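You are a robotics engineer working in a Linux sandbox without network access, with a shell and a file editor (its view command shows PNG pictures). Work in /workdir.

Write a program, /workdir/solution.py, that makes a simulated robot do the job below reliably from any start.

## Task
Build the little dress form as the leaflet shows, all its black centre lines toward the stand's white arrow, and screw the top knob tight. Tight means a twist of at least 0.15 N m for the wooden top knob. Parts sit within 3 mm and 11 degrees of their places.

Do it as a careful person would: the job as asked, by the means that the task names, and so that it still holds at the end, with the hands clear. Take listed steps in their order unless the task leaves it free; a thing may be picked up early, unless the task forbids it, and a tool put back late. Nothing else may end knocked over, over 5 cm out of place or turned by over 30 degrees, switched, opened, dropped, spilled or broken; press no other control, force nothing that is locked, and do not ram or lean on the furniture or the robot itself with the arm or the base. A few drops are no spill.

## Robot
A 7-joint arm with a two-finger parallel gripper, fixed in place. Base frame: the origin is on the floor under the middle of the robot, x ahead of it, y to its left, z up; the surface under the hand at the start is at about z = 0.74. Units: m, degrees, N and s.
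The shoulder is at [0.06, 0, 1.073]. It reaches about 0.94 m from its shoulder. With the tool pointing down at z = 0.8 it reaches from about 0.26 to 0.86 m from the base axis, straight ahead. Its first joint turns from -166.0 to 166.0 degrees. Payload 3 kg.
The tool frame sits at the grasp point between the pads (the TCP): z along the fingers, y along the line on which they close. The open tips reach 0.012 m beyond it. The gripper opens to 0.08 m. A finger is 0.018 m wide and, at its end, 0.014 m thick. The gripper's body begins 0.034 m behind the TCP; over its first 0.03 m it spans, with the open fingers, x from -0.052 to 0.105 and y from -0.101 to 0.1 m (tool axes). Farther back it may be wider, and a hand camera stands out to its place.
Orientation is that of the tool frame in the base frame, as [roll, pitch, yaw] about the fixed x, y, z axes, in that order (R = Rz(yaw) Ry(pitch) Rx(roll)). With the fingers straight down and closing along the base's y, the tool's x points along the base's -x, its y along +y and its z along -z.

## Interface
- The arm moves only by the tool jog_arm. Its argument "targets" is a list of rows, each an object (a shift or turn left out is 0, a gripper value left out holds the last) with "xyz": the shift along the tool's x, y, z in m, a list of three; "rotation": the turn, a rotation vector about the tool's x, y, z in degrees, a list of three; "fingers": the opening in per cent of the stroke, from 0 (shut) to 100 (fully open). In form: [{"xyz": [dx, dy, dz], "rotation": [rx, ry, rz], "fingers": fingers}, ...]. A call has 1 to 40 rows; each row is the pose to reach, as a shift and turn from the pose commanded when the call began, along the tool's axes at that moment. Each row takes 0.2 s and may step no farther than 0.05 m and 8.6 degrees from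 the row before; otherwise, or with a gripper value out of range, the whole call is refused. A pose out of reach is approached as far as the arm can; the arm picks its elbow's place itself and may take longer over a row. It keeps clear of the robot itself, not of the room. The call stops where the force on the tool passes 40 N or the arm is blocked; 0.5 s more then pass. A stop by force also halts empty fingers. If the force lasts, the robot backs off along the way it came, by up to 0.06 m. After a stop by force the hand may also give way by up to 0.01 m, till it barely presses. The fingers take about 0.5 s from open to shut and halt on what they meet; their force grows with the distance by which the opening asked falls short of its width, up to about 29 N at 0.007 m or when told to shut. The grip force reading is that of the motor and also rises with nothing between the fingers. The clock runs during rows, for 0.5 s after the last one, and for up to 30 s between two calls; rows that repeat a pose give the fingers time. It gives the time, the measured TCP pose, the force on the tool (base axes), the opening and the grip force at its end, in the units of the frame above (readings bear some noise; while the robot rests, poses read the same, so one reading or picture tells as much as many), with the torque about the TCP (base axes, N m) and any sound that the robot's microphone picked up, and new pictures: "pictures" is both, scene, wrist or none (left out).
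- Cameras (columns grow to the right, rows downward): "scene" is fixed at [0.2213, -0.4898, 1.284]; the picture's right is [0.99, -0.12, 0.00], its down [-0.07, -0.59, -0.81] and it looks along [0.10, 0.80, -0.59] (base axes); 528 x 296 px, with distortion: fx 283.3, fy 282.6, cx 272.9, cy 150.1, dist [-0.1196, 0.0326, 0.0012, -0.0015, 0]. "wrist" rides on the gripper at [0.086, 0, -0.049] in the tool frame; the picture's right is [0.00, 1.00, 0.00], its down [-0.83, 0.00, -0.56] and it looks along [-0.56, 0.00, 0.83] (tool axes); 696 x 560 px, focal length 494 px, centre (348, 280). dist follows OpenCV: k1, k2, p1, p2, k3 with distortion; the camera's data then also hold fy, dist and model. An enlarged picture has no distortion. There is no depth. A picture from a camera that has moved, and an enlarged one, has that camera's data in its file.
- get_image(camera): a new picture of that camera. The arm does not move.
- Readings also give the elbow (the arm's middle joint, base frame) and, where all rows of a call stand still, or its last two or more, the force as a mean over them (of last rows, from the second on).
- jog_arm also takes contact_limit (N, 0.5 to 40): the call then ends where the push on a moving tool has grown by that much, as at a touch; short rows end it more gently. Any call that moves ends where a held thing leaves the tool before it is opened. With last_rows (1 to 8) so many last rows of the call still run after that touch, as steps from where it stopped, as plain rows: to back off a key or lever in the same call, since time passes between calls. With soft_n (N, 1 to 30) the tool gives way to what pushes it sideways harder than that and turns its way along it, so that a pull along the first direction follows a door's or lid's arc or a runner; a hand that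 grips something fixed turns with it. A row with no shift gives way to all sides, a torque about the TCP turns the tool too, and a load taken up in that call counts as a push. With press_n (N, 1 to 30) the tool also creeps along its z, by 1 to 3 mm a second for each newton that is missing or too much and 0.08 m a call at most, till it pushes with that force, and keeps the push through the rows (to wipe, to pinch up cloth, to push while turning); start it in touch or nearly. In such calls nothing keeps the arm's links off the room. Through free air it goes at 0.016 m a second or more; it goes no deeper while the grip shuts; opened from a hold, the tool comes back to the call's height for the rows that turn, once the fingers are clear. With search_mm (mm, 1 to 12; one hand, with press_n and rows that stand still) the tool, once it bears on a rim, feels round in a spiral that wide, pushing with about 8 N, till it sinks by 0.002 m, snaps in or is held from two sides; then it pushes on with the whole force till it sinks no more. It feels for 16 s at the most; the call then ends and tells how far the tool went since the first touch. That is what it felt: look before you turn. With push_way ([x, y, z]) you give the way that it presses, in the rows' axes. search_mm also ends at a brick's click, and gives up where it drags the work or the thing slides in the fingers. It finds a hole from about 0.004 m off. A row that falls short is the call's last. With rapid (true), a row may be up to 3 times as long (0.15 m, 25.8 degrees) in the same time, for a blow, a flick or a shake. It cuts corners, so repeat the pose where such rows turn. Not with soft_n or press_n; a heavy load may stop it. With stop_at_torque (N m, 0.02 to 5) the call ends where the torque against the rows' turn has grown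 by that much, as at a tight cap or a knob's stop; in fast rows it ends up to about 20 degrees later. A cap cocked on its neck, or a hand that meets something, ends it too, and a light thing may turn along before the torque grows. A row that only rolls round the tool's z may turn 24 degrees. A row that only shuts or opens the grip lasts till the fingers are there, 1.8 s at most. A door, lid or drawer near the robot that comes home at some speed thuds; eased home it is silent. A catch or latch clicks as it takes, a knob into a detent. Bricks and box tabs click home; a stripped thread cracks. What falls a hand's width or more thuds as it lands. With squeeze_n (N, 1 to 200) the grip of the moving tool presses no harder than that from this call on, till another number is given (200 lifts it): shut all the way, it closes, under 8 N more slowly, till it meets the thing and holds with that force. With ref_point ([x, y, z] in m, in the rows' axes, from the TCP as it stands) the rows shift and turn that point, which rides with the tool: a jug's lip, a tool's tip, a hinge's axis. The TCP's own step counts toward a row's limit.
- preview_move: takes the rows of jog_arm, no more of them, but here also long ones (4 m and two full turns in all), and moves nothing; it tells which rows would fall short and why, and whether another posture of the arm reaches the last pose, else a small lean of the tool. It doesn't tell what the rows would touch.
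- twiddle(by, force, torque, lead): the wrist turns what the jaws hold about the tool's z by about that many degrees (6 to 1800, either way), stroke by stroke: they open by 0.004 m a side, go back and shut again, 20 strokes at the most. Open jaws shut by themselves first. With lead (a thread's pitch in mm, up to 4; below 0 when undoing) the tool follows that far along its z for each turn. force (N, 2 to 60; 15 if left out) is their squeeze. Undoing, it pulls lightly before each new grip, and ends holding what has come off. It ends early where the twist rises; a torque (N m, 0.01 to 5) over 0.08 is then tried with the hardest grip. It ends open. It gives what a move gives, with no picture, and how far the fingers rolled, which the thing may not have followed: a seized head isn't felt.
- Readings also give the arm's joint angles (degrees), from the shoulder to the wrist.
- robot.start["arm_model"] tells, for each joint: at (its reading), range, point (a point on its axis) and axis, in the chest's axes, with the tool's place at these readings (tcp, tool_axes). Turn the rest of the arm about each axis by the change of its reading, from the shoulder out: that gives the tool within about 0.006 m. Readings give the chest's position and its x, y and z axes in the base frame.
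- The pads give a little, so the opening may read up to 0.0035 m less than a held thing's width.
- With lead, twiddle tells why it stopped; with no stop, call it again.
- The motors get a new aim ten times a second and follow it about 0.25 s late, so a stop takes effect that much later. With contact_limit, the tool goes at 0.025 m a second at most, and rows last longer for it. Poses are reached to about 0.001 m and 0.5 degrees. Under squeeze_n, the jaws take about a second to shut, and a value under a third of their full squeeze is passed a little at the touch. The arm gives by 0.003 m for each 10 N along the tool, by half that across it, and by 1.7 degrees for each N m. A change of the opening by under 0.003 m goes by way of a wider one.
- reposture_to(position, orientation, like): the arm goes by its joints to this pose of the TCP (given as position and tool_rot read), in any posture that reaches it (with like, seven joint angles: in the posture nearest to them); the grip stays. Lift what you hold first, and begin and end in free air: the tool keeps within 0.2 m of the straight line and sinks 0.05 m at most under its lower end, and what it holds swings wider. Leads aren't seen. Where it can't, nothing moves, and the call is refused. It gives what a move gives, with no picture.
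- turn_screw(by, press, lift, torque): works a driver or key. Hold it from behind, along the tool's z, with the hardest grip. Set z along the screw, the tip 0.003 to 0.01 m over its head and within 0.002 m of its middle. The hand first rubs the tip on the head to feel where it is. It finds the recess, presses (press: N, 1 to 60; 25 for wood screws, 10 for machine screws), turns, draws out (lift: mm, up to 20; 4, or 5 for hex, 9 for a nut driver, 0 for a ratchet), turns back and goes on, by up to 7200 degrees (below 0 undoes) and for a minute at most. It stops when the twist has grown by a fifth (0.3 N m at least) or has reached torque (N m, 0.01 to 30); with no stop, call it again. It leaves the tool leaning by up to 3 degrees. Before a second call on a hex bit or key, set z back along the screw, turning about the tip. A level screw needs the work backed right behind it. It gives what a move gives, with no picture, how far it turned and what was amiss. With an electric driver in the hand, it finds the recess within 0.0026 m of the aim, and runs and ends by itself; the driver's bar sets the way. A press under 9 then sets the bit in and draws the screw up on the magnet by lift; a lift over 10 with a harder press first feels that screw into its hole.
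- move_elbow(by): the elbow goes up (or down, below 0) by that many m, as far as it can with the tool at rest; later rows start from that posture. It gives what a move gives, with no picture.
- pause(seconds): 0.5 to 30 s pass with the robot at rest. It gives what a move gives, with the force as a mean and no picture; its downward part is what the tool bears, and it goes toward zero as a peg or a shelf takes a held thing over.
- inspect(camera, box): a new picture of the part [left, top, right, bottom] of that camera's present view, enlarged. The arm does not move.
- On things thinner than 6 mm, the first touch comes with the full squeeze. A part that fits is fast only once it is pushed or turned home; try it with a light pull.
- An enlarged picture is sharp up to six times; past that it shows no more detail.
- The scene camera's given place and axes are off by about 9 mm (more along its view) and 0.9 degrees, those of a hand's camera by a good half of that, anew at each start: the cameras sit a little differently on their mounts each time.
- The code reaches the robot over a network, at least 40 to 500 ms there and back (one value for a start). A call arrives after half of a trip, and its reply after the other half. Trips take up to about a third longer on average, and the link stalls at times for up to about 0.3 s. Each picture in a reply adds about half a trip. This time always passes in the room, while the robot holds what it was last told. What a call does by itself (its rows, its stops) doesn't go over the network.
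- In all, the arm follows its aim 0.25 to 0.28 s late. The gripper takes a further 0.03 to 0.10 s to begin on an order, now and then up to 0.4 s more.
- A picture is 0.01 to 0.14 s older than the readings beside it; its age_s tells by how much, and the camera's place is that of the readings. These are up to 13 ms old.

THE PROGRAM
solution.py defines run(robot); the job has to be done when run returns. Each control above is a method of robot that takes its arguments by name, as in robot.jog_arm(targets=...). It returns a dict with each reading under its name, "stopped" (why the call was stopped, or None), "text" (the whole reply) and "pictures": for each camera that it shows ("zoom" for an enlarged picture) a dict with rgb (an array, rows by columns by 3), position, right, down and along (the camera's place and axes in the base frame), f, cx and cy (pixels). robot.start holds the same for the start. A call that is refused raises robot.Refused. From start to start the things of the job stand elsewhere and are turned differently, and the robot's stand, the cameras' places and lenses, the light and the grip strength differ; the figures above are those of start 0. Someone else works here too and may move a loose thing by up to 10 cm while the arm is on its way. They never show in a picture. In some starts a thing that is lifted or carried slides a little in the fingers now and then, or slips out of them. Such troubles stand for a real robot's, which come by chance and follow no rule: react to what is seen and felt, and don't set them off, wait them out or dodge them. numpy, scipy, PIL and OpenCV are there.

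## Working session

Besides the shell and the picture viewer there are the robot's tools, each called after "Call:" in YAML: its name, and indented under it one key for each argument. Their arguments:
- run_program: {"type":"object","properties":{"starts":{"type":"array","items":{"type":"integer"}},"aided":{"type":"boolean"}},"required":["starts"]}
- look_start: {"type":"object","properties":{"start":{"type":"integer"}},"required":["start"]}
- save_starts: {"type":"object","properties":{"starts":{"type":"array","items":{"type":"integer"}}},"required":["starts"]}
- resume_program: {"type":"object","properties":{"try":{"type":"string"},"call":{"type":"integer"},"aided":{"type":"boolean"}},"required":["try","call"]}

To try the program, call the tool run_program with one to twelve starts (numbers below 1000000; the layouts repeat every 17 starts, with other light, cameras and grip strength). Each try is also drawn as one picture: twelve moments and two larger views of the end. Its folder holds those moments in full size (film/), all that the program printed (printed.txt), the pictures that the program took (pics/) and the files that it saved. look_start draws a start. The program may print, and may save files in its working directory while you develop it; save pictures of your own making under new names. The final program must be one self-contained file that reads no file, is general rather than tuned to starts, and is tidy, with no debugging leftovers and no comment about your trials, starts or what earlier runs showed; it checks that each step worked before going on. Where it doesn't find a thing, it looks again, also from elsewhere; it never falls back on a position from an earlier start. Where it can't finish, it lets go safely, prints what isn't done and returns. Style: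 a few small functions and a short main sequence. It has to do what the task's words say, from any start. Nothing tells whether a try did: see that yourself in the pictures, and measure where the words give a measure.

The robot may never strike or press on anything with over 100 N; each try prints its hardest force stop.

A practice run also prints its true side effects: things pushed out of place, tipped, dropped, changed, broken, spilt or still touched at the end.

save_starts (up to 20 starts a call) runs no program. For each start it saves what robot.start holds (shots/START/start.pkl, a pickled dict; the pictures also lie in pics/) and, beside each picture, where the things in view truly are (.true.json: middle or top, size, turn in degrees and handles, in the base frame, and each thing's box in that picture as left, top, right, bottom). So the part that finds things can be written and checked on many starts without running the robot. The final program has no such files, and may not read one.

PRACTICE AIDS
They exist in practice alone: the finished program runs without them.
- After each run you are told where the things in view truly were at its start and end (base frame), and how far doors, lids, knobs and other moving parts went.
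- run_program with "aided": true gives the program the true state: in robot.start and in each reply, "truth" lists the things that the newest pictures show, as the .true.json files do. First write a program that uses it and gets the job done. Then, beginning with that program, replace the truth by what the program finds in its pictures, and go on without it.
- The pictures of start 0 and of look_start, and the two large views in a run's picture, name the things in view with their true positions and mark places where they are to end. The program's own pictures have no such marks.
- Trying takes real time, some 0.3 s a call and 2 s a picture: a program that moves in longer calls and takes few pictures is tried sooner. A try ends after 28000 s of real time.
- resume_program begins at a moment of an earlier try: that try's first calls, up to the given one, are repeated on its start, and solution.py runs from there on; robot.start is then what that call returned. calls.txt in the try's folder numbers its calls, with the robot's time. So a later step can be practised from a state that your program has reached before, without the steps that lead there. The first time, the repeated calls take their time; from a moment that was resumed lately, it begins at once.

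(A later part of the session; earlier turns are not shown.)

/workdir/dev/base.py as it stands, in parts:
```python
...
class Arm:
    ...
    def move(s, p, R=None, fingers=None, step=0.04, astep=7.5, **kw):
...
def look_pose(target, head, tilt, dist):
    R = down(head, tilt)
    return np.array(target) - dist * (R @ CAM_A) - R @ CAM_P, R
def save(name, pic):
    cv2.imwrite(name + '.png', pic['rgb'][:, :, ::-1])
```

Call:
run_program:
  starts: [11]

```text
start 11: the program ran to its end; ended at 4 s after 11 calls; force stops 0; side effects: none; picture: runs/003_start11/film.png
truly, at the start (base frame, m): form stand middle [0.472, 0.338, 0.864], turned -126.0 degrees; brass seat ring middle [0.592, 0.191, 0.751], turned 148.0 degrees; hip section middle [0.35, 0.207, 0.758], turned 11.0 degrees; waist section middle [0.656, 0.386, 0.756], turned -26.0 degrees; rib section middle [0.263, 0.335, 0.754], turned 73.0 degrees; chest section middle [0.517, 0.098, 0.756], turned -7.0 degrees; shoulder section middle [0.178, 0.612, 0.755], turned 69.0 degrees; neck section middle [0.317, 0.514, 0.75], turned -111.0 degrees; steel neck ring middle [0.651, 0.155, 0.751], turned 148.0 degrees; padded arm middle [0.761, 0.256, 0.835], turned -20.0 degrees; padded arm middle [0.702, 0.277, 0.835], turned 160.0 degrees; wooden top knob middle [0.376, 0.399, 0.755], turned -140.0 degrees; dress form leaflet middle [0.433, 0.646, 0.873], turned -44.0 degrees; yellow fly weight middle [0.095, 0.668, 0.753], turned 135.0 degrees; thick washer middle [0.02, 0.6, 0.755], turned -45.0 degrees; yellow fly weight middle [0.152, 0.725, 0.753], turned 135.0 degrees
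truly, at the end (base frame, m): form stand middle [0.472, 0.338, 0.864], turned -126.0 degrees; brass seat ring middle [0.592, 0.191, 0.751], turned 148.0 degrees; hip section middle [0.35, 0.207, 0.758], turned 11.0 degrees; waist section middle [0.656, 0.386, 0.756], turned -26.0 degrees; rib section middle [0.263, 0.335, 0.754], turned 73.0 degrees; chest section middle [0.517, 0.098, 0.756], turned -7.0 degrees; shoulder section middle [0.178, 0.612, 0.755], turned 69.0 degrees; neck section middle [0.317, 0.514, 0.75], turned -111.0 degrees; steel neck ring middle [0.651, 0.155, 0.751], turned 148.0 degrees; padded arm middle [0.761, 0.256, 0.835], turned -20.0 degrees; padded arm middle [0.702, 0.277, 0.835], turned 160.0 degrees; wooden top knob middle [0.376, 0.399, 0.755], turned -140.0 degrees; dress form leaflet middle [0.433, 0.646, 0.873], turned -44.0 degrees
[0.29156875 0.49665024 1.14805989]
t: 2.9
position: [0.2911, 0.4976, 1.1468]
tool_rot: [179.9, 9.6, -133.8]
contact_force: [-0.7, -0.6, -0.6]
moment: [-0.01, 0.02, -0.02]
finger_gap: 0.0798
grasp_force: 0.0
joint angles: [66.8, -7.4, -0.8, 118.3, -3.8, 60.2, 21.5]
elbow: [0.077, 0.037, 1.3971]
joints allow a turn about the tool's z of: [90.0, -230.0]
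chest position: [-0.0001, -0.0002, 1.0731]
chest axes: [[1.0, 0.0, -0.0001], [0.0, 1.0, 0.0], [0.0001, 0.0, 1.0]]
3.22 times; it has an f, cx and cy of its own {'position': array([0.2275, 0.429 , 1.1811]), 'right': array([-0.7212,  0.6927, -0.0014]), 'down': array([0.4982, 0.52  , 0.6938]), 'along': array([ 0.4813,  0.4997, -0.7201]), 'f': 1592.8, 'cx': -232.0, 'cy': -122.8, 'age_s': 0.034, 'rgb': (560, 696, 3)}
```

```bash
cd /workdir; ls -R runs/003_start11; cat runs/003_start11/calls.txt
```

```text
runs/003_start11:
calls.txt
film
film.png
pics
printed.txt
solution.py

runs/003_start11/film:
00_0s.png
01_0s.png
02_0s.png
03_0s.png
04_0s.png
05_0s.png
06_4s.png
07_4s.png
08_4s.png
09_4s.png
10_4s.png
11_4s.png

runs/003_start11/pics:
000_scene.json
000_scene.png
000_wrist.json
000_wrist.png
002_wrist.json
002_wrist.png
003_zoom.json
003_zoom.png
004_zoom.json
004_zoom.png
005_zoom.json
005_zoom.png
006_zoom.json
006_zoom.png
007_zoom.json
007_zoom.png
008_zoom.json
008_zoom.png
009_zoom.json
009_zoom.png
010_zoom.json
010_zoom.png
011_zoom.json
011_zoom.png
1 2.0 s jog_arm
2 2.9 s jog_arm
3 3.0 s inspect
4 3.1 s inspect
5 3.2 s inspect
6 3.3 s inspect
7 3.4 s inspect
8 3.5 s inspect
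9 3.5 s inspect
10 3.6 s inspect
11 3.7 s inspect
```

View /workdir/runs/003_start11/film.png

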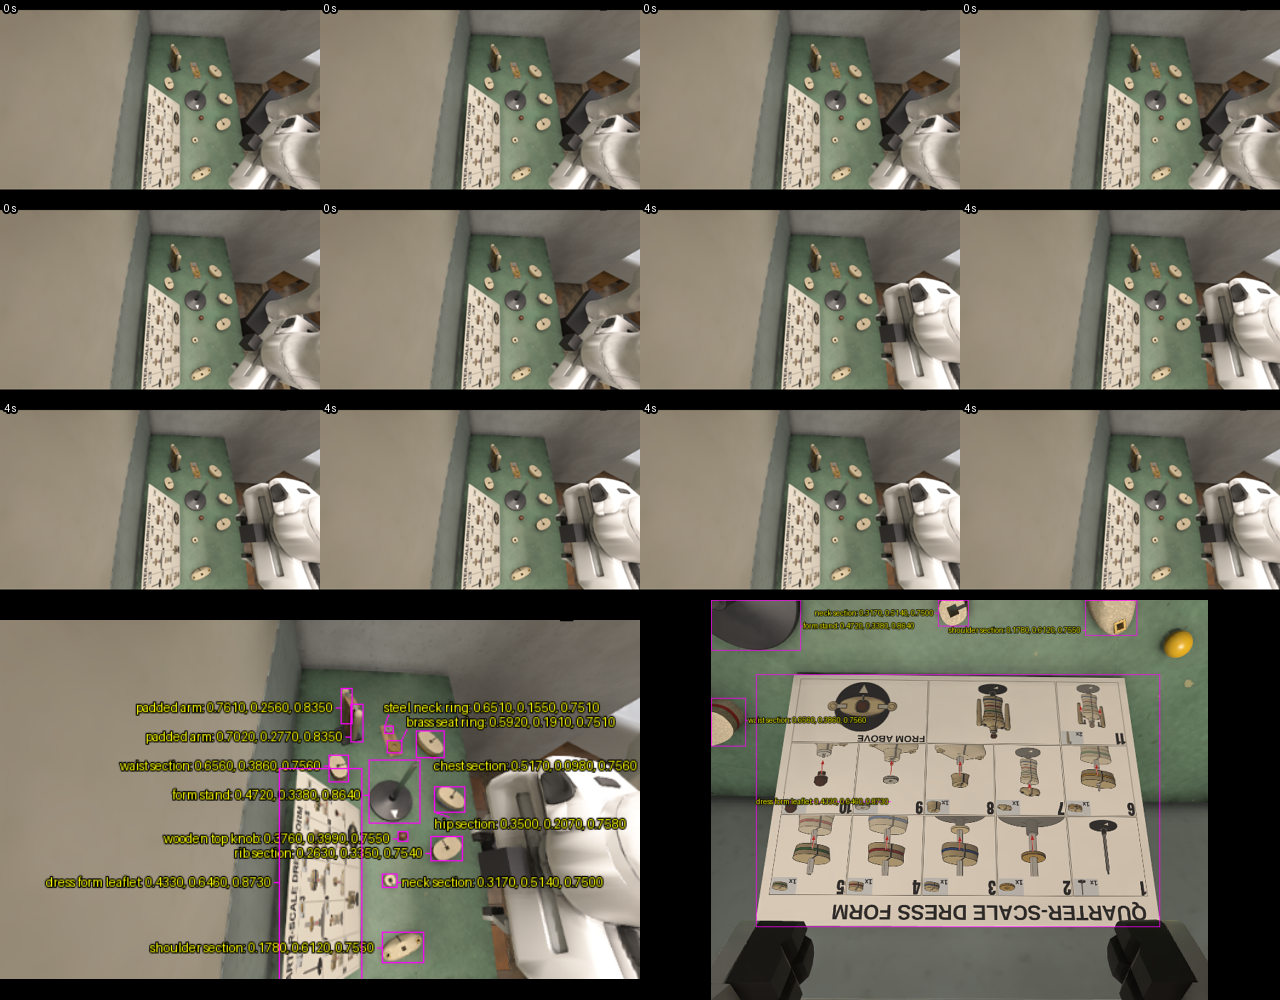

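```bash
cd /workdir; cat > dev/stitch.py <<'E'
import cv2, json, numpy as np
d='runs/003_start11/pics/'
S=3.2
W=np.zeros((int(560*S),int(696*S),3),np.uint8)
for k in range(3,12):
    im=cv2.imread(d+f'{k:03d}_zoom.png'); c=json.load(open(d+f'{k:03d}_zoom.json'))
    s=494.3*S/c['f']
    M=np.array([[s,0,348*S-s*c['cx']],[0,s,280*S-s*c['cy']]])
    w=cv2.warpAffine(im,M,W.shape[1::-1],flags=cv2.INTER_CUBIC); m=cv2.warpAffine(np.ones(im.shape[:2],np.uint8),M,W.shape[1::-1],flags=cv2.INTER_NEAREST)
    m=cv2.erode(m,np.ones((5,5),np.uint8))>0
    W[m]=w[m]
W=W[int(100*S):int(460*S),int(60*S):int(636*S)][::-1,::-1]
cv2.imwrite('leaf.png',W); print(W.shape)
E
python3 dev/stitch.py
```

```text
(1152, 1843, 3)
```

View /workdir/leaf.png

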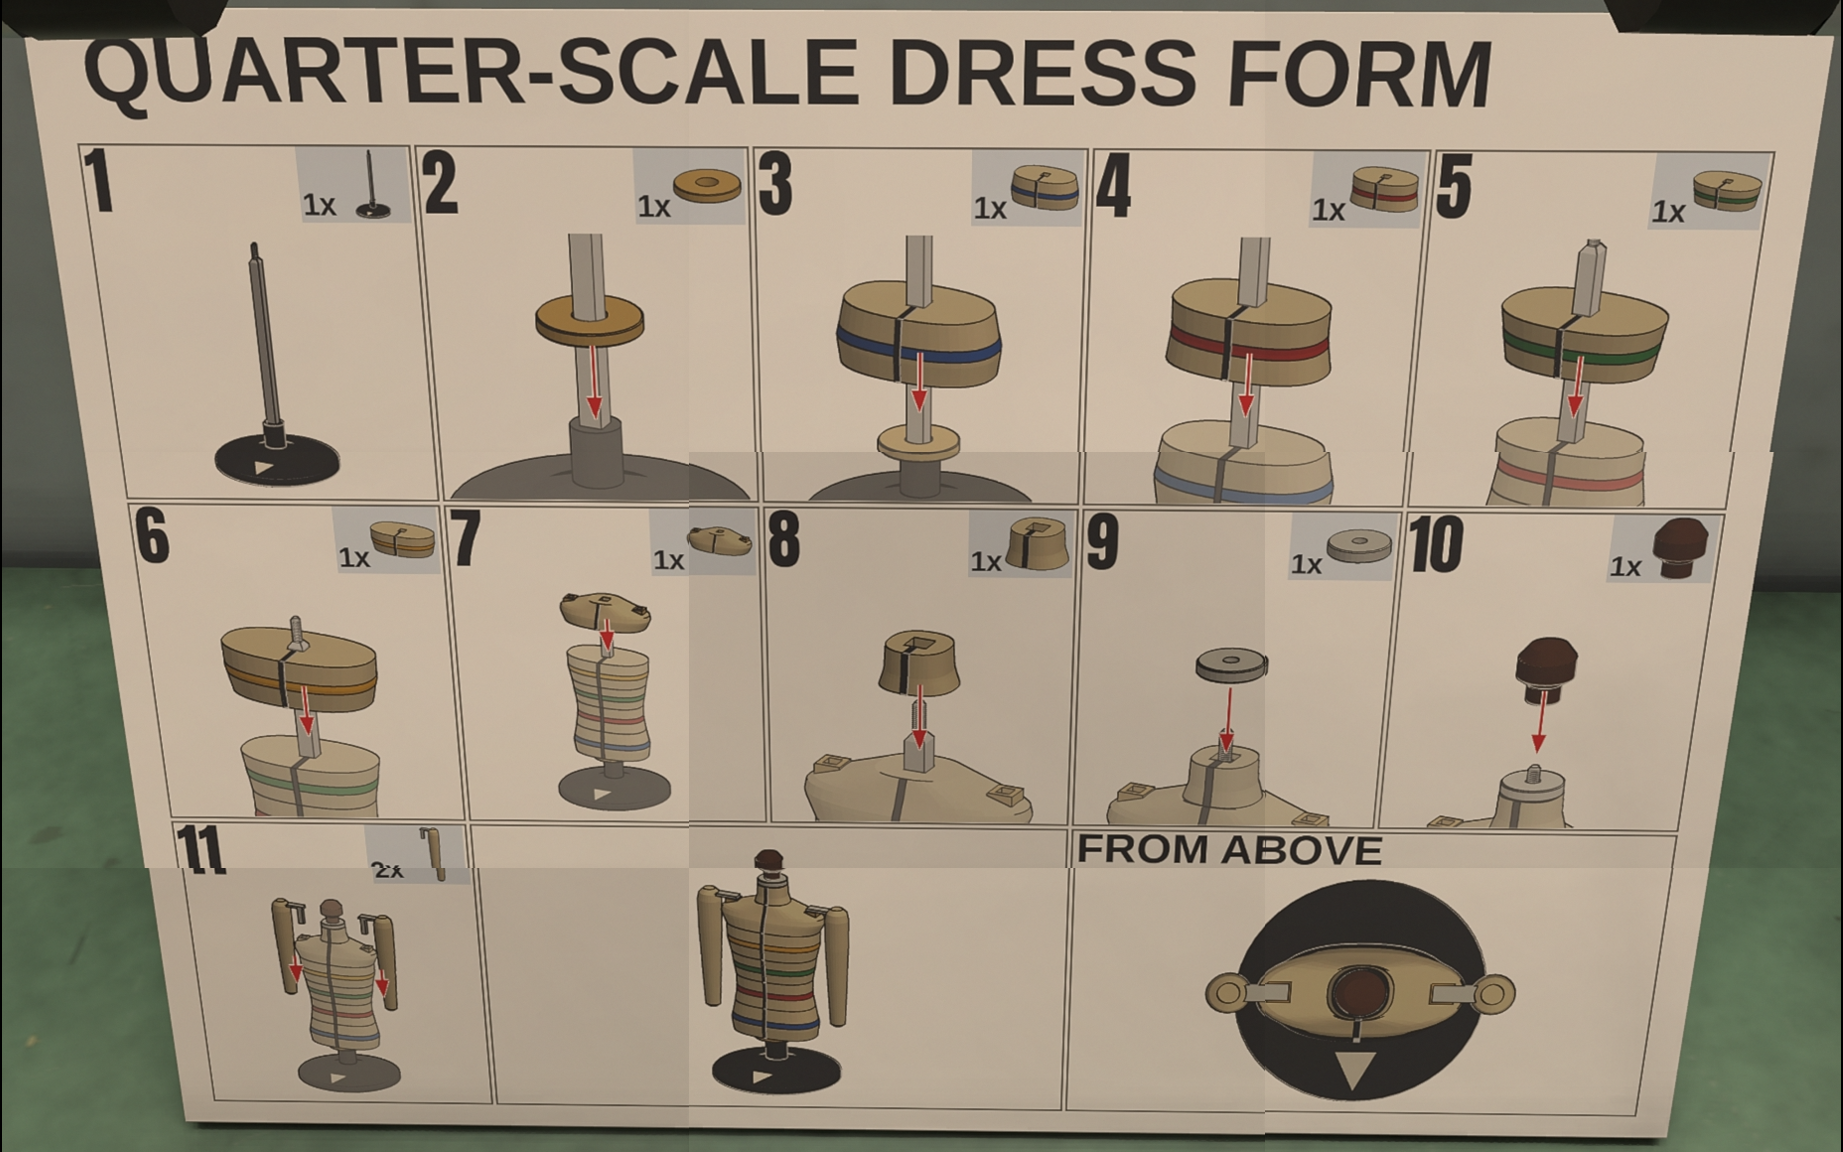

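```bash
cd /workdir; cat >> dev/base.py <<'E'
def proj(pic, P):
    d = np.asarray(P, float) - pic['position']
    z = d @ pic['along']
    return np.stack([pic['cx'] + pic['f'] * (d @ pic['right']) / z, pic['cy'] + pic['f'] * (d @ pic['down']) / z], -1)
def zoom_at(robot, pic, P, w=116, cam='wrist'):
    u, v = proj(pic, P); H, W = pic['rgb'].shape[:2]; h = w * H / W
    l = np.clip(u - w / 2, 0, W - w); t = np.clip(v - h / 2, 0, H - h)
    return robot.inspect(camera=cam, box=[int(l), int(t), int(l + w), int(t + h)])['pictures']['zoom']
E
cat dev/base.py > solution.py; cat >> solution.py <<'E'

def run(robot):
    a = Arm(robot)
    print(robot.start['truth'])
    T = {}
    for t in robot.start['truth']: T.setdefault(t['name'], t)
    def view(name, P, head, tilt, dist, w):
        p, R = look_pose(P, head, tilt, dist)
        a.move([a.p[0], a.p[1], max(a.p[2], 1.06)])
        a.move([p[0], p[1], max(p[2], 1.06)], R)
        o = a.move(p, R, pictures='wrist')
        print(name, p, o['position'], o['stopped'])
        z = zoom_at(robot, o['pictures']['wrist'], P, w)
        save(name, z)
        pickle.dump((o['pictures']['wrist'], z), open(name + '.pkl', 'wb'))
        return o
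    s = np.array(T['form stand']['centre'])
    o = view('post_top', [s[0], s[1], 0.975], 40, 0, 0.25, 116)
    o = view('post_side', [s[0], s[1], 0.975], 100, 35, 0.22, 116)
    sc = robot.get_image(camera='scene')['pictures']['scene']
    save('hand', zoom_at(robot, sc, a.p + [0, 0, 0.07], 140, 'scene'))
    o = view('base', [s[0], s[1], 0.76], 40, 0, 0.42, 200)
    for n, w in [('brass seat ring', 250), ('hip section', 250), ('shoulder section', 250), ('neck section', 116), ('wooden top knob', 116)]:
        c = T[n]['centre']
        view(n.split()[0], c, np.degrees(np.arctan2(c[1], c[0])), -10, 0.3, w)
    c = T['arm rest']['centre']
    view('rest1', [c[0], c[1], 0.89], 42, -20, 0.3, 200)
    view('rest2', [c[0], c[1], 0.85], 42, 25, 0.3, 360)
E
```

```text
(no output)
```

Call:
run_program:
  starts: [0]
  aided: true

```text
start 0: the program ran to its end; ended at 62 s after 42 calls; force stops 0; side effects: none; picture: runs/004_start0/film.png
truly, at the start (base frame, m): form stand middle [0.352, 0.226, 0.864], turned 20.0 degrees; brass seat ring middle [0.578, 0.187, 0.751], turned 129.0 degrees; hip section middle [0.341, 0.42, 0.758], turned -126.0 degrees; waist section middle [0.496, 0.074, 0.756], turned 51.0 degrees; rib section middle [0.197, 0.374, 0.754], turned -42.0 degrees; chest section middle [0.674, -0.053, 0.756], turned -64.0 degrees; shoulder section middle [0.495, 0.336, 0.755], turned 92.0 degrees; neck section middle [0.437, 0.451, 0.75], turned -36.0 degrees; steel neck ring middle [0.623, 0.133, 0.751], turned 129.0 degrees; padded arm middle [0.732, 0.202, 0.835], turned -48.0 degrees; padded arm middle [0.691, 0.248, 0.835], turned 132.0 degrees; wooden top knob middle [0.205, 0.529, 0.755], turned 86.0 degrees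; ring rest middle [0.599, 0.162, 0.744], turned -51.0 degrees; arm rest middle [0.711, 0.225, 0.82], turned -48.0 degrees
truly, at the end (base frame, m): form stand middle [0.352, 0.226, 0.864], turned 20.0 degrees; brass seat ring middle [0.578, 0.187, 0.751], turned 129.0 degrees; hip section middle [0.341, 0.42, 0.758], turned -126.0 degrees; waist section middle [0.496, 0.074, 0.756], turned 51.0 degrees; rib section middle [0.197, 0.374, 0.754], turned -42.0 degrees; chest section middle [0.674, -0.053, 0.756], turned -64.0 degrees; shoulder section middle [0.495, 0.336, 0.755], turned 92.0 degrees; neck section middle [0.437, 0.451, 0.75], turned -36.0 degrees; steel neck ring middle [0.623, 0.133, 0.751], turned 129.0 degrees; padded arm middle [0.732, 0.202, 0.835], turned -48.0 degrees; padded arm middle [0.691, 0.248, 0.835], turned 132.0 degrees; wooden top knob middle [0.205, 0.529, 0.755], turned 86.0 degrees; arm rest middle [0.711, 0.225, 0.82], turned -48.0 degrees; ring rest middle [0.599, 0.162, 0.744], turned -51.0 degrees
045, 0.045, 0.006], 'yaw': 129.0, 'tilt': 0, 'foot_top_z': [0.748, 0.754]}, {'name': 'hip section', 'centre': [0.341, 0.42, 0.758], 'size': [0.092, 0.056, 0.036], 'yaw': -126.0, 'tilt': 0, 'foot_top_z': [0.74, 0.776]}, {'name': 'waist section', 'centre': [0.496, 0.074, 0.756], 'size': [0.084, 0.051, 0.032], 'yaw': 51.0, 'tilt': 0, 'foot_top_z': [0.74, 0.772]}, {'name': 'rib section', 'centre': [0.197, 0.374, 0.754], 'size': [0.089, 0.055, 0.028], 'yaw': -42.0, 'tilt': 0, 'foot_top_z': [0.74, 0.768]}, {'name': 'chest section', 'centre': [0.674, -0.053, 0.756], 'size': [0.098, 0.058, 0.032], 'yaw': -64.0, 'tilt': 0, 'foot_top_z': [0.74, 0.772]}, {'name': 'shoulder section', 'centre': [0.495, 0.336, 0.755], 'size': [0.11, 0.054, 0.03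], 'yaw': 92.0, 'tilt': 0, 'foot_top_z': [0.74, 0.77]}, {'name': 'neck section', 'centre': [0.437, 0.451, 0.75], 'size': [0.035, 0.032, 0.02], 'yaw': -36.0, 'tilt': 0, 'foot_top_z': [0.74, 0.76]}, {'name': 'steel neck ring', 'centre': [0.623, 0.133, 0.751], 'size': [0.03, 0.03, 0.006], 'yaw': 129.0, 'tilt': 0, 'foot_top_z': [0.748, 0.754]}, {'name': 'padded arm', 'centre': [0.732, 0.202, 0.835], 'size': [0.044, 0.024, 0.142], 'yaw': -48.0, 'tilt': 3, 'foot_top_z': [0.764, 0.907]}, {'name': 'padded arm', 'centre': [0.691, 0.248, 0.835], 'size': [0.044, 0.024, 0.142], 'yaw': 132.0, 'tilt': 3, 'foot_top_z': [0.764, 0.907]}, {'name': 'wooden top knob', 'centre': [0.205, 0.529, 0.755], 'size': [0.027, 0.027, 0.031], 'yaw': 86.0, 'tilt': 0, 'foot_top_z': [0.74, 0.771]}, {'name': 'ring rest', 'centre': [0.599, 0.162, 0.744], 'size': [0.125, 0.044, 0.008], 'yaw': -51.0, 'tilt': 0, 'foot_top_z': [0.74, 0.748]}, {'name': 'arm rest', 'centre': [0.711, 0.225, 0.82], 'size': [0.07, 0.07, 0.16], 'yaw': -48.0, 'tilt': 0, 'foot_top_z': [0.74, 0.9]}]
post_top [0.31040379 0.19109663 1.1329    ] [0.3109, 0.1903, 1.1336] None
post_side [0.37058308 0.12061013 1.06251773] [0.3712, 0.12, 1.0627] None
base [0.23732008 0.12977212 1.058592  ] [0.2369, 0.1298, 1.059] None
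brass [0.53375387 0.17268508 0.96155415] [0.5332, 0.1738, 0.9616] None
hip [0.31168777 0.38389696 0.96855415] [0.3116, 0.3844, 0.9692] None
shoulder [0.45652281 0.30988215 0.96555415] [0.4578, 0.3108, 0.9648] None
neck [0.40463905 0.41760231 0.96055415] [0.4045, 0.418, 0.96] None
wooden [0.18819618 0.48563794 0.96555415] [0.1877, 0.4852, 0.9661] None
rest1 [0.70413683 0.21882037 1.10543072] [0.7048, 0.219, 1.1054] None
rest2 [0.59294188 0.11869999 0.99580218] [0.5935, 0.1191, 0.9968] None
```

```bash
cd /workdir; ls runs/004_start0; cat > dev/mont.py <<'E'
import sys, cv2, numpy as np
def mont(files, out, cols=3, w=None):
    ims=[cv2.imread(f) if isinstance(f,str) else f for f in files]
    w=w or ims[0].shape[1]
    ims=[cv2.resize(i,(w,int(round(i.shape[0]*w/i.shape[1]))),interpolation=cv2.INTER_AREA) for i in ims]
    h=max(i.shape[0] for i in ims)
    W=np.zeros((h*((len(ims)+cols-1)//cols),w*cols,3),np.uint8)
    for k,i in enumerate(ims): W[(k//cols)*h:(k//cols)*h+i.shape[0],(k%cols)*w:(k%cols+1)*w]=i
    cv2.imwrite(out,W)
if __name__=='__main__':
    mont(sys.argv[4:], sys.argv[1], int(sys.argv[2]), int(sys.argv[3]))
E
D=runs/004_start0; F=$(dirname $(find $D -name post_top.png)); echo $F; python3 dev/mont.py m.png 3 560 $F/{post_top,post_side,base,brass,hip,shoulder,neck,wooden,rest1,rest2,hand}.png
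```

```text
base.pkl
base.png
brass.pkl
brass.png
calls.txt
film
film.png
hand.png
hip.pkl
hip.png
neck.pkl
neck.png
pics
post_side.pkl
post_side.png
post_top.pkl
post_top.png
printed.txt
rest1.pkl
rest1.png
rest2.pkl
rest2.png
shoulder.pkl
shoulder.png
solution.py
wooden.pkl
wooden.png
runs/004_start0
```

View /workdir/m.png

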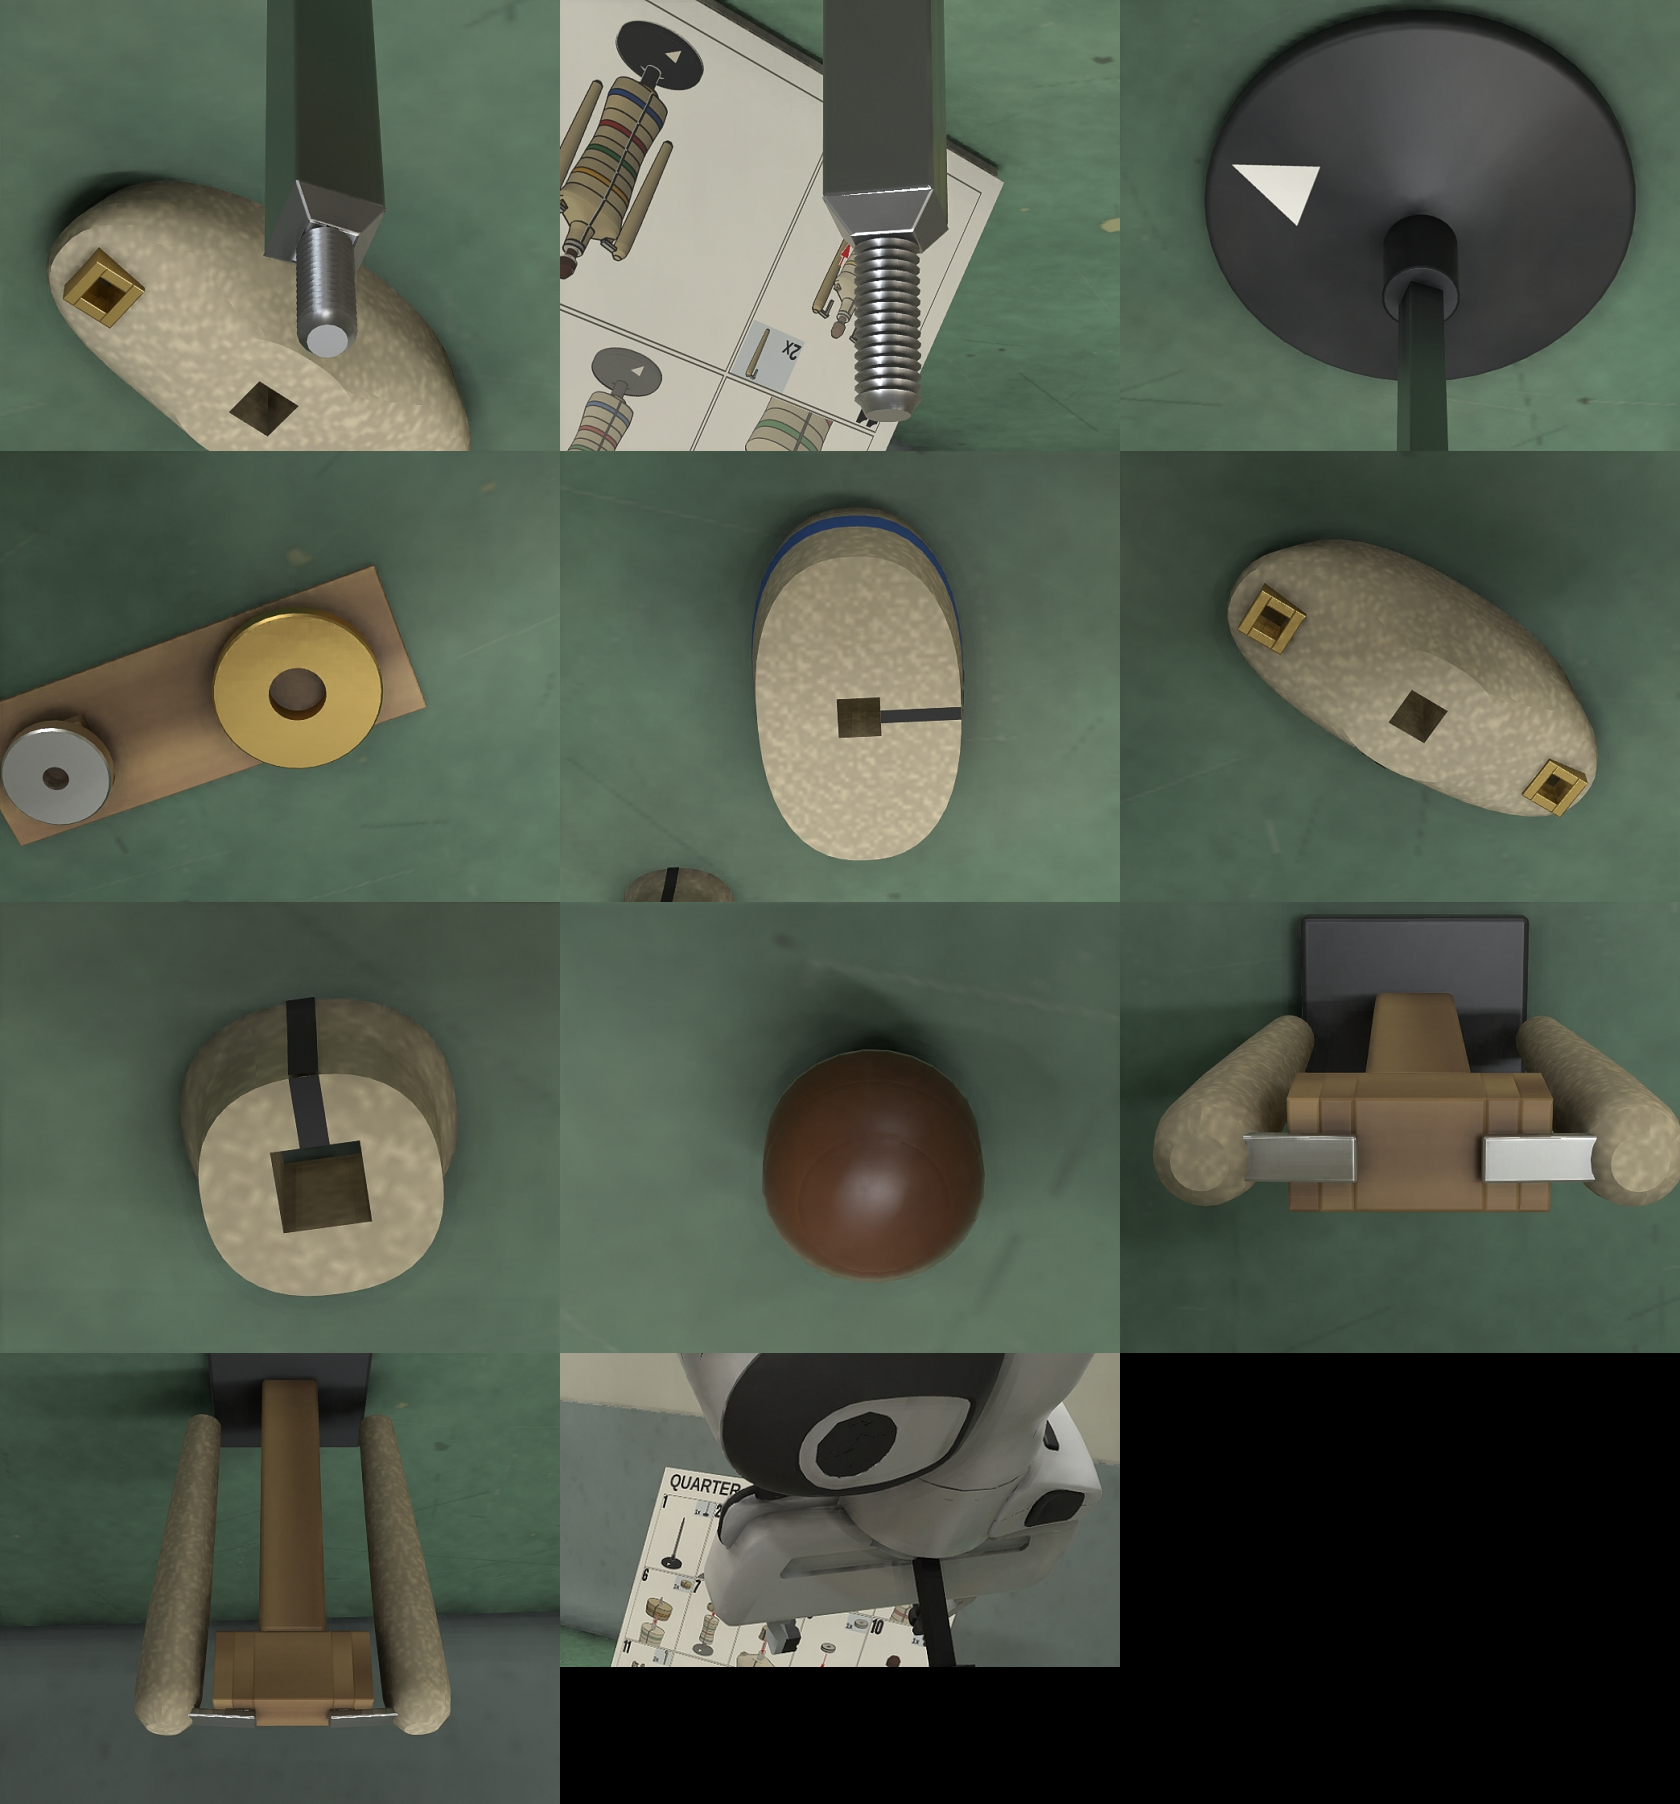

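```bash
cd /workdir; cat > dev/reach.py <<'E'
import pickle, json, numpy as np
for i in range(17):
    s=pickle.load(open(f'shots/{i}/start.pkl','rb'))
    th=json.load(open(f'shots/{i}/pics/000_scene.true.json'))['things']
    m=s['arm_model']; sh=np.array(m['point'][0])+s['chest position']
    w=s['pictures']['wrist']
    print(i, sh.round(3), m['range'][6], w['f'], w['rgb'].shape, np.round(w['position']-s['position'],4), ' '.join(f"{t['name'][:4]}:{np.hypot(*(np.array(t['centre'][:2])-sh[:2])):.2f}" for t in th if t['name'][:4] in('form','bras','hip ','wais','rib ','ches','shou','neck','stee','padd','wood')))
P=np.array(m['point']); print(np.linalg.norm(np.diff(P,axis=0),axis=1))
print(m)
E
python3 dev/reach.py; python3 dev/mont.py m.png 4 440 shots/{1,2,3,4,5,6,7,8,9,10,12,13,15,16}/pics/000_wrist.png
```

```text
0 [ 0.06  -0.     1.073] [-209.0, 119.0] 494.3 (560, 696, 3) [-0.0862  0.0004  0.0488] form:0.37 bras:0.55 hip :0.51 wais:0.44 rib :0.40 ches:0.62 shou:0.55 neck:0.59 stee:0.58 padd:0.70 padd:0.68 wood:0.55
1 [0.06  0.    1.073] [-209.0, 119.0] 494.3 (560, 696, 3) [-0.0857 -0.0007  0.0491] form:0.63 bras:0.71 hip :0.69 wais:0.59 rib :0.74 ches:0.78 shou:0.58 neck:0.72 stee:0.72 padd:0.85 padd:0.81 wood:0.57
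2 [0.06  0.    1.073] [-209.0, 119.0] 494.3 (560, 696, 3) [-0.0851 -0.0004  0.0491] form:0.80 bras:0.51 hip :0.56 wais:0.54 rib :0.76 ches:0.53 shou:0.70 neck:0.67 stee:0.54 padd:0.71 padd:0.69 wood:0.54
3 [0.06  0.    1.073] [-209.0, 119.0] 494.3 (560, 696, 3) [-0.0866  0.0003  0.049 ] form:0.59 bras:0.47 hip :0.38 wais:0.47 rib :0.43 ches:0.62 shou:0.58 neck:0.65 stee:0.49 padd:0.72 padd:0.70 wood:0.47
4 [0.06  0.    1.073] [-209.0, 119.0] 494.3 (560, 696, 3) [-0.0855  0.0002  0.0489] form:0.48 bras:0.53 hip :0.52 wais:0.59 rib :0.57 ches:0.69 shou:0.71 neck:0.40 stee:0.55 padd:0.72 padd:0.69 wood:0.51
5 [ 0.06  -0.     1.073] [-209.0, 119.0] 494.3 (560, 696, 3) [-0.0863  0.0002  0.049 ] form:0.65 bras:0.60 hip :0.49 wais:0.77 rib :0.66 ches:0.67 shou:0.73 neck:0.62 stee:0.65 padd:0.84 padd:0.80 wood:0.81
6 [ 0.06  -0.     1.073] [-209.0, 119.0] 494.3 (560, 696, 3) [-0.0865  0.      0.049 ] form:0.69 bras:0.53 hip :0.55 wais:0.43 rib :0.65 ches:0.71 shou:0.66 neck:0.71 stee:0.52 padd:0.73 padd:0.73 wood:0.43
7 [0.06  0.    1.073] [-209.0, 119.0] 494.3 (560, 696, 3) [-0.0863  0.0006  0.0492] form:0.43 bras:0.58 hip :0.46 wais:0.55 rib :0.56 ches:0.73 shou:0.60 neck:0.36 stee:0.59 padd:0.77 padd:0.72 wood:0.43
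8 [0.06  0.    1.073] [-209.0, 119.0] 494.3 (560, 696, 3) [-0.0852 -0.0003  0.0488] form:0.83 bras:0.69 hip :0.47 wais:0.56 rib :0.57 ches:0.79 shou:0.64 neck:0.45 stee:0.72 padd:0.79 padd:0.75 wood:0.68
9 [ 0.06  -0.     1.073] [-209.0, 119.0] 494.3 (560, 696, 3) [-0.0862  0.0009  0.0489] form:0.59 bras:0.46 hip :0.41 wais:0.59 rib :0.49 ches:0.66 shou:0.64 neck:0.51 stee:0.47 padd:0.78 padd:0.72 wood:0.39
10 [ 0.06  -0.     1.073] [-209.0, 119.0] 494.3 (560, 696, 3) [-0.0861 -0.0002  0.0491] form:0.74 bras:0.64 hip :0.52 wais:0.56 rib :0.68 ches:0.54 shou:0.63 neck:0.50 stee:0.67 padd:0.83 wood:0.74
11 [ 0.06  -0.     1.073] [-209.0, 119.0] 494.3 (560, 696, 3) [-0.0859 -0.0004  0.0491] form:0.53 bras:0.57 hip :0.36 wais:0.71 rib :0.39 ches:0.47 shou:0.62 neck:0.57 stee:0.61 padd:0.75 padd:0.70 wood:0.51
12 [ 0.06  -0.     1.073] [-209.0, 119.0] 494.3 (560, 696, 3) [-0.0863  0.0004  0.0491] form:0.58 bras:0.51 hip :0.66 wais:0.76 rib :0.65 ches:0.46 shou:0.77 neck:0.46 stee:0.52 padd:0.65 padd:0.69 wood:0.40
13 [0.06  0.    1.073] [-209.0, 119.0] 494.3 (560, 696, 3) [-0.0866 -0.0001  0.0494] form:0.69 bras:0.56 hip :0.73 wais:0.44 rib :0.60 ches:0.74 shou:0.50 neck:0.51 stee:0.56 padd:0.76 padd:0.74 wood:0.53
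14 [0.06  0.    1.073] [-209.0, 119.0] 494.3 (560, 696, 3) [-0.0856  0.0004  0.0491] form:0.60 bras:0.61 hip :0.60 wais:0.62 rib :0.43 ches:0.54 shou:0.44 neck:0.42 stee:0.62 padd:0.79 padd:0.79 wood:0.63
15 [ 0.06  -0.     1.073] [-209.0, 119.0] 494.3 (560, 696, 3) [-0.0859  0.0009  0.0489] form:0.66 bras:0.56 hip :0.50 wais:0.44 rib :0.53 ches:0.70 shou:0.72 neck:0.64 stee:0.57 padd:0.75 padd:0.75 wood:0.44
16 [0.06  0.    1.073] [-209.0, 119.0] 494.3 (560, 696, 3) [-0.0852 -0.0004  0.0492] form:0.48 bras:0.51 hip :0.41 wais:0.46 rib :0.53 ches:0.62 shou:0.46 neck:0.45 stee:0.54 padd:0.62 padd:0.62 wood:0.34
[0.         0.31601913 0.08251673 0.39281673 0.         0.13859766]
{'at': [4.38, -34.7, 0.27, 153.19, 0.18, 61.52, 4.53], 'range': [[-164.0, 164.0], [-99.0, 99.0], [-164.0, 164.0], [6.0, 174.0], [-164.0, 164.0], [-33.0, 179.0], [-209.0, 119.0]], 'point': [[0.06, 0.0, 0.0], [0.06, 0.0, 0.0], [-0.1194, -0.0137, 0.2598], [-0.0518, -0.0082, 0.3068], [0.3239, 0.0218, 0.1961], [0.3239, 0.0218, 0.1961], [0.4116, 0.0287, 0.089]], 'axis': [[0.0, 0.0, 1.0], [-0.0764, 0.9971, 0.0], [-0.5676, -0.0435, 0.8222], [-0.0804, 0.9968, -0.0027], [0.8761, 0.0693, -0.4771], [-0.0789, 0.9969, 0.0], [-0.0003, -0.0001, -1.0]], 'slides': [False, False, False, False, False, False, False], 'tcp': [0.4116, 0.0287, -0.011], 'tool_axes': [[-1.0, 0.0, 0.0003], [0.0, 1.0, -0.0001], [-0.0003, -0.0001, -1.0]]}
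```

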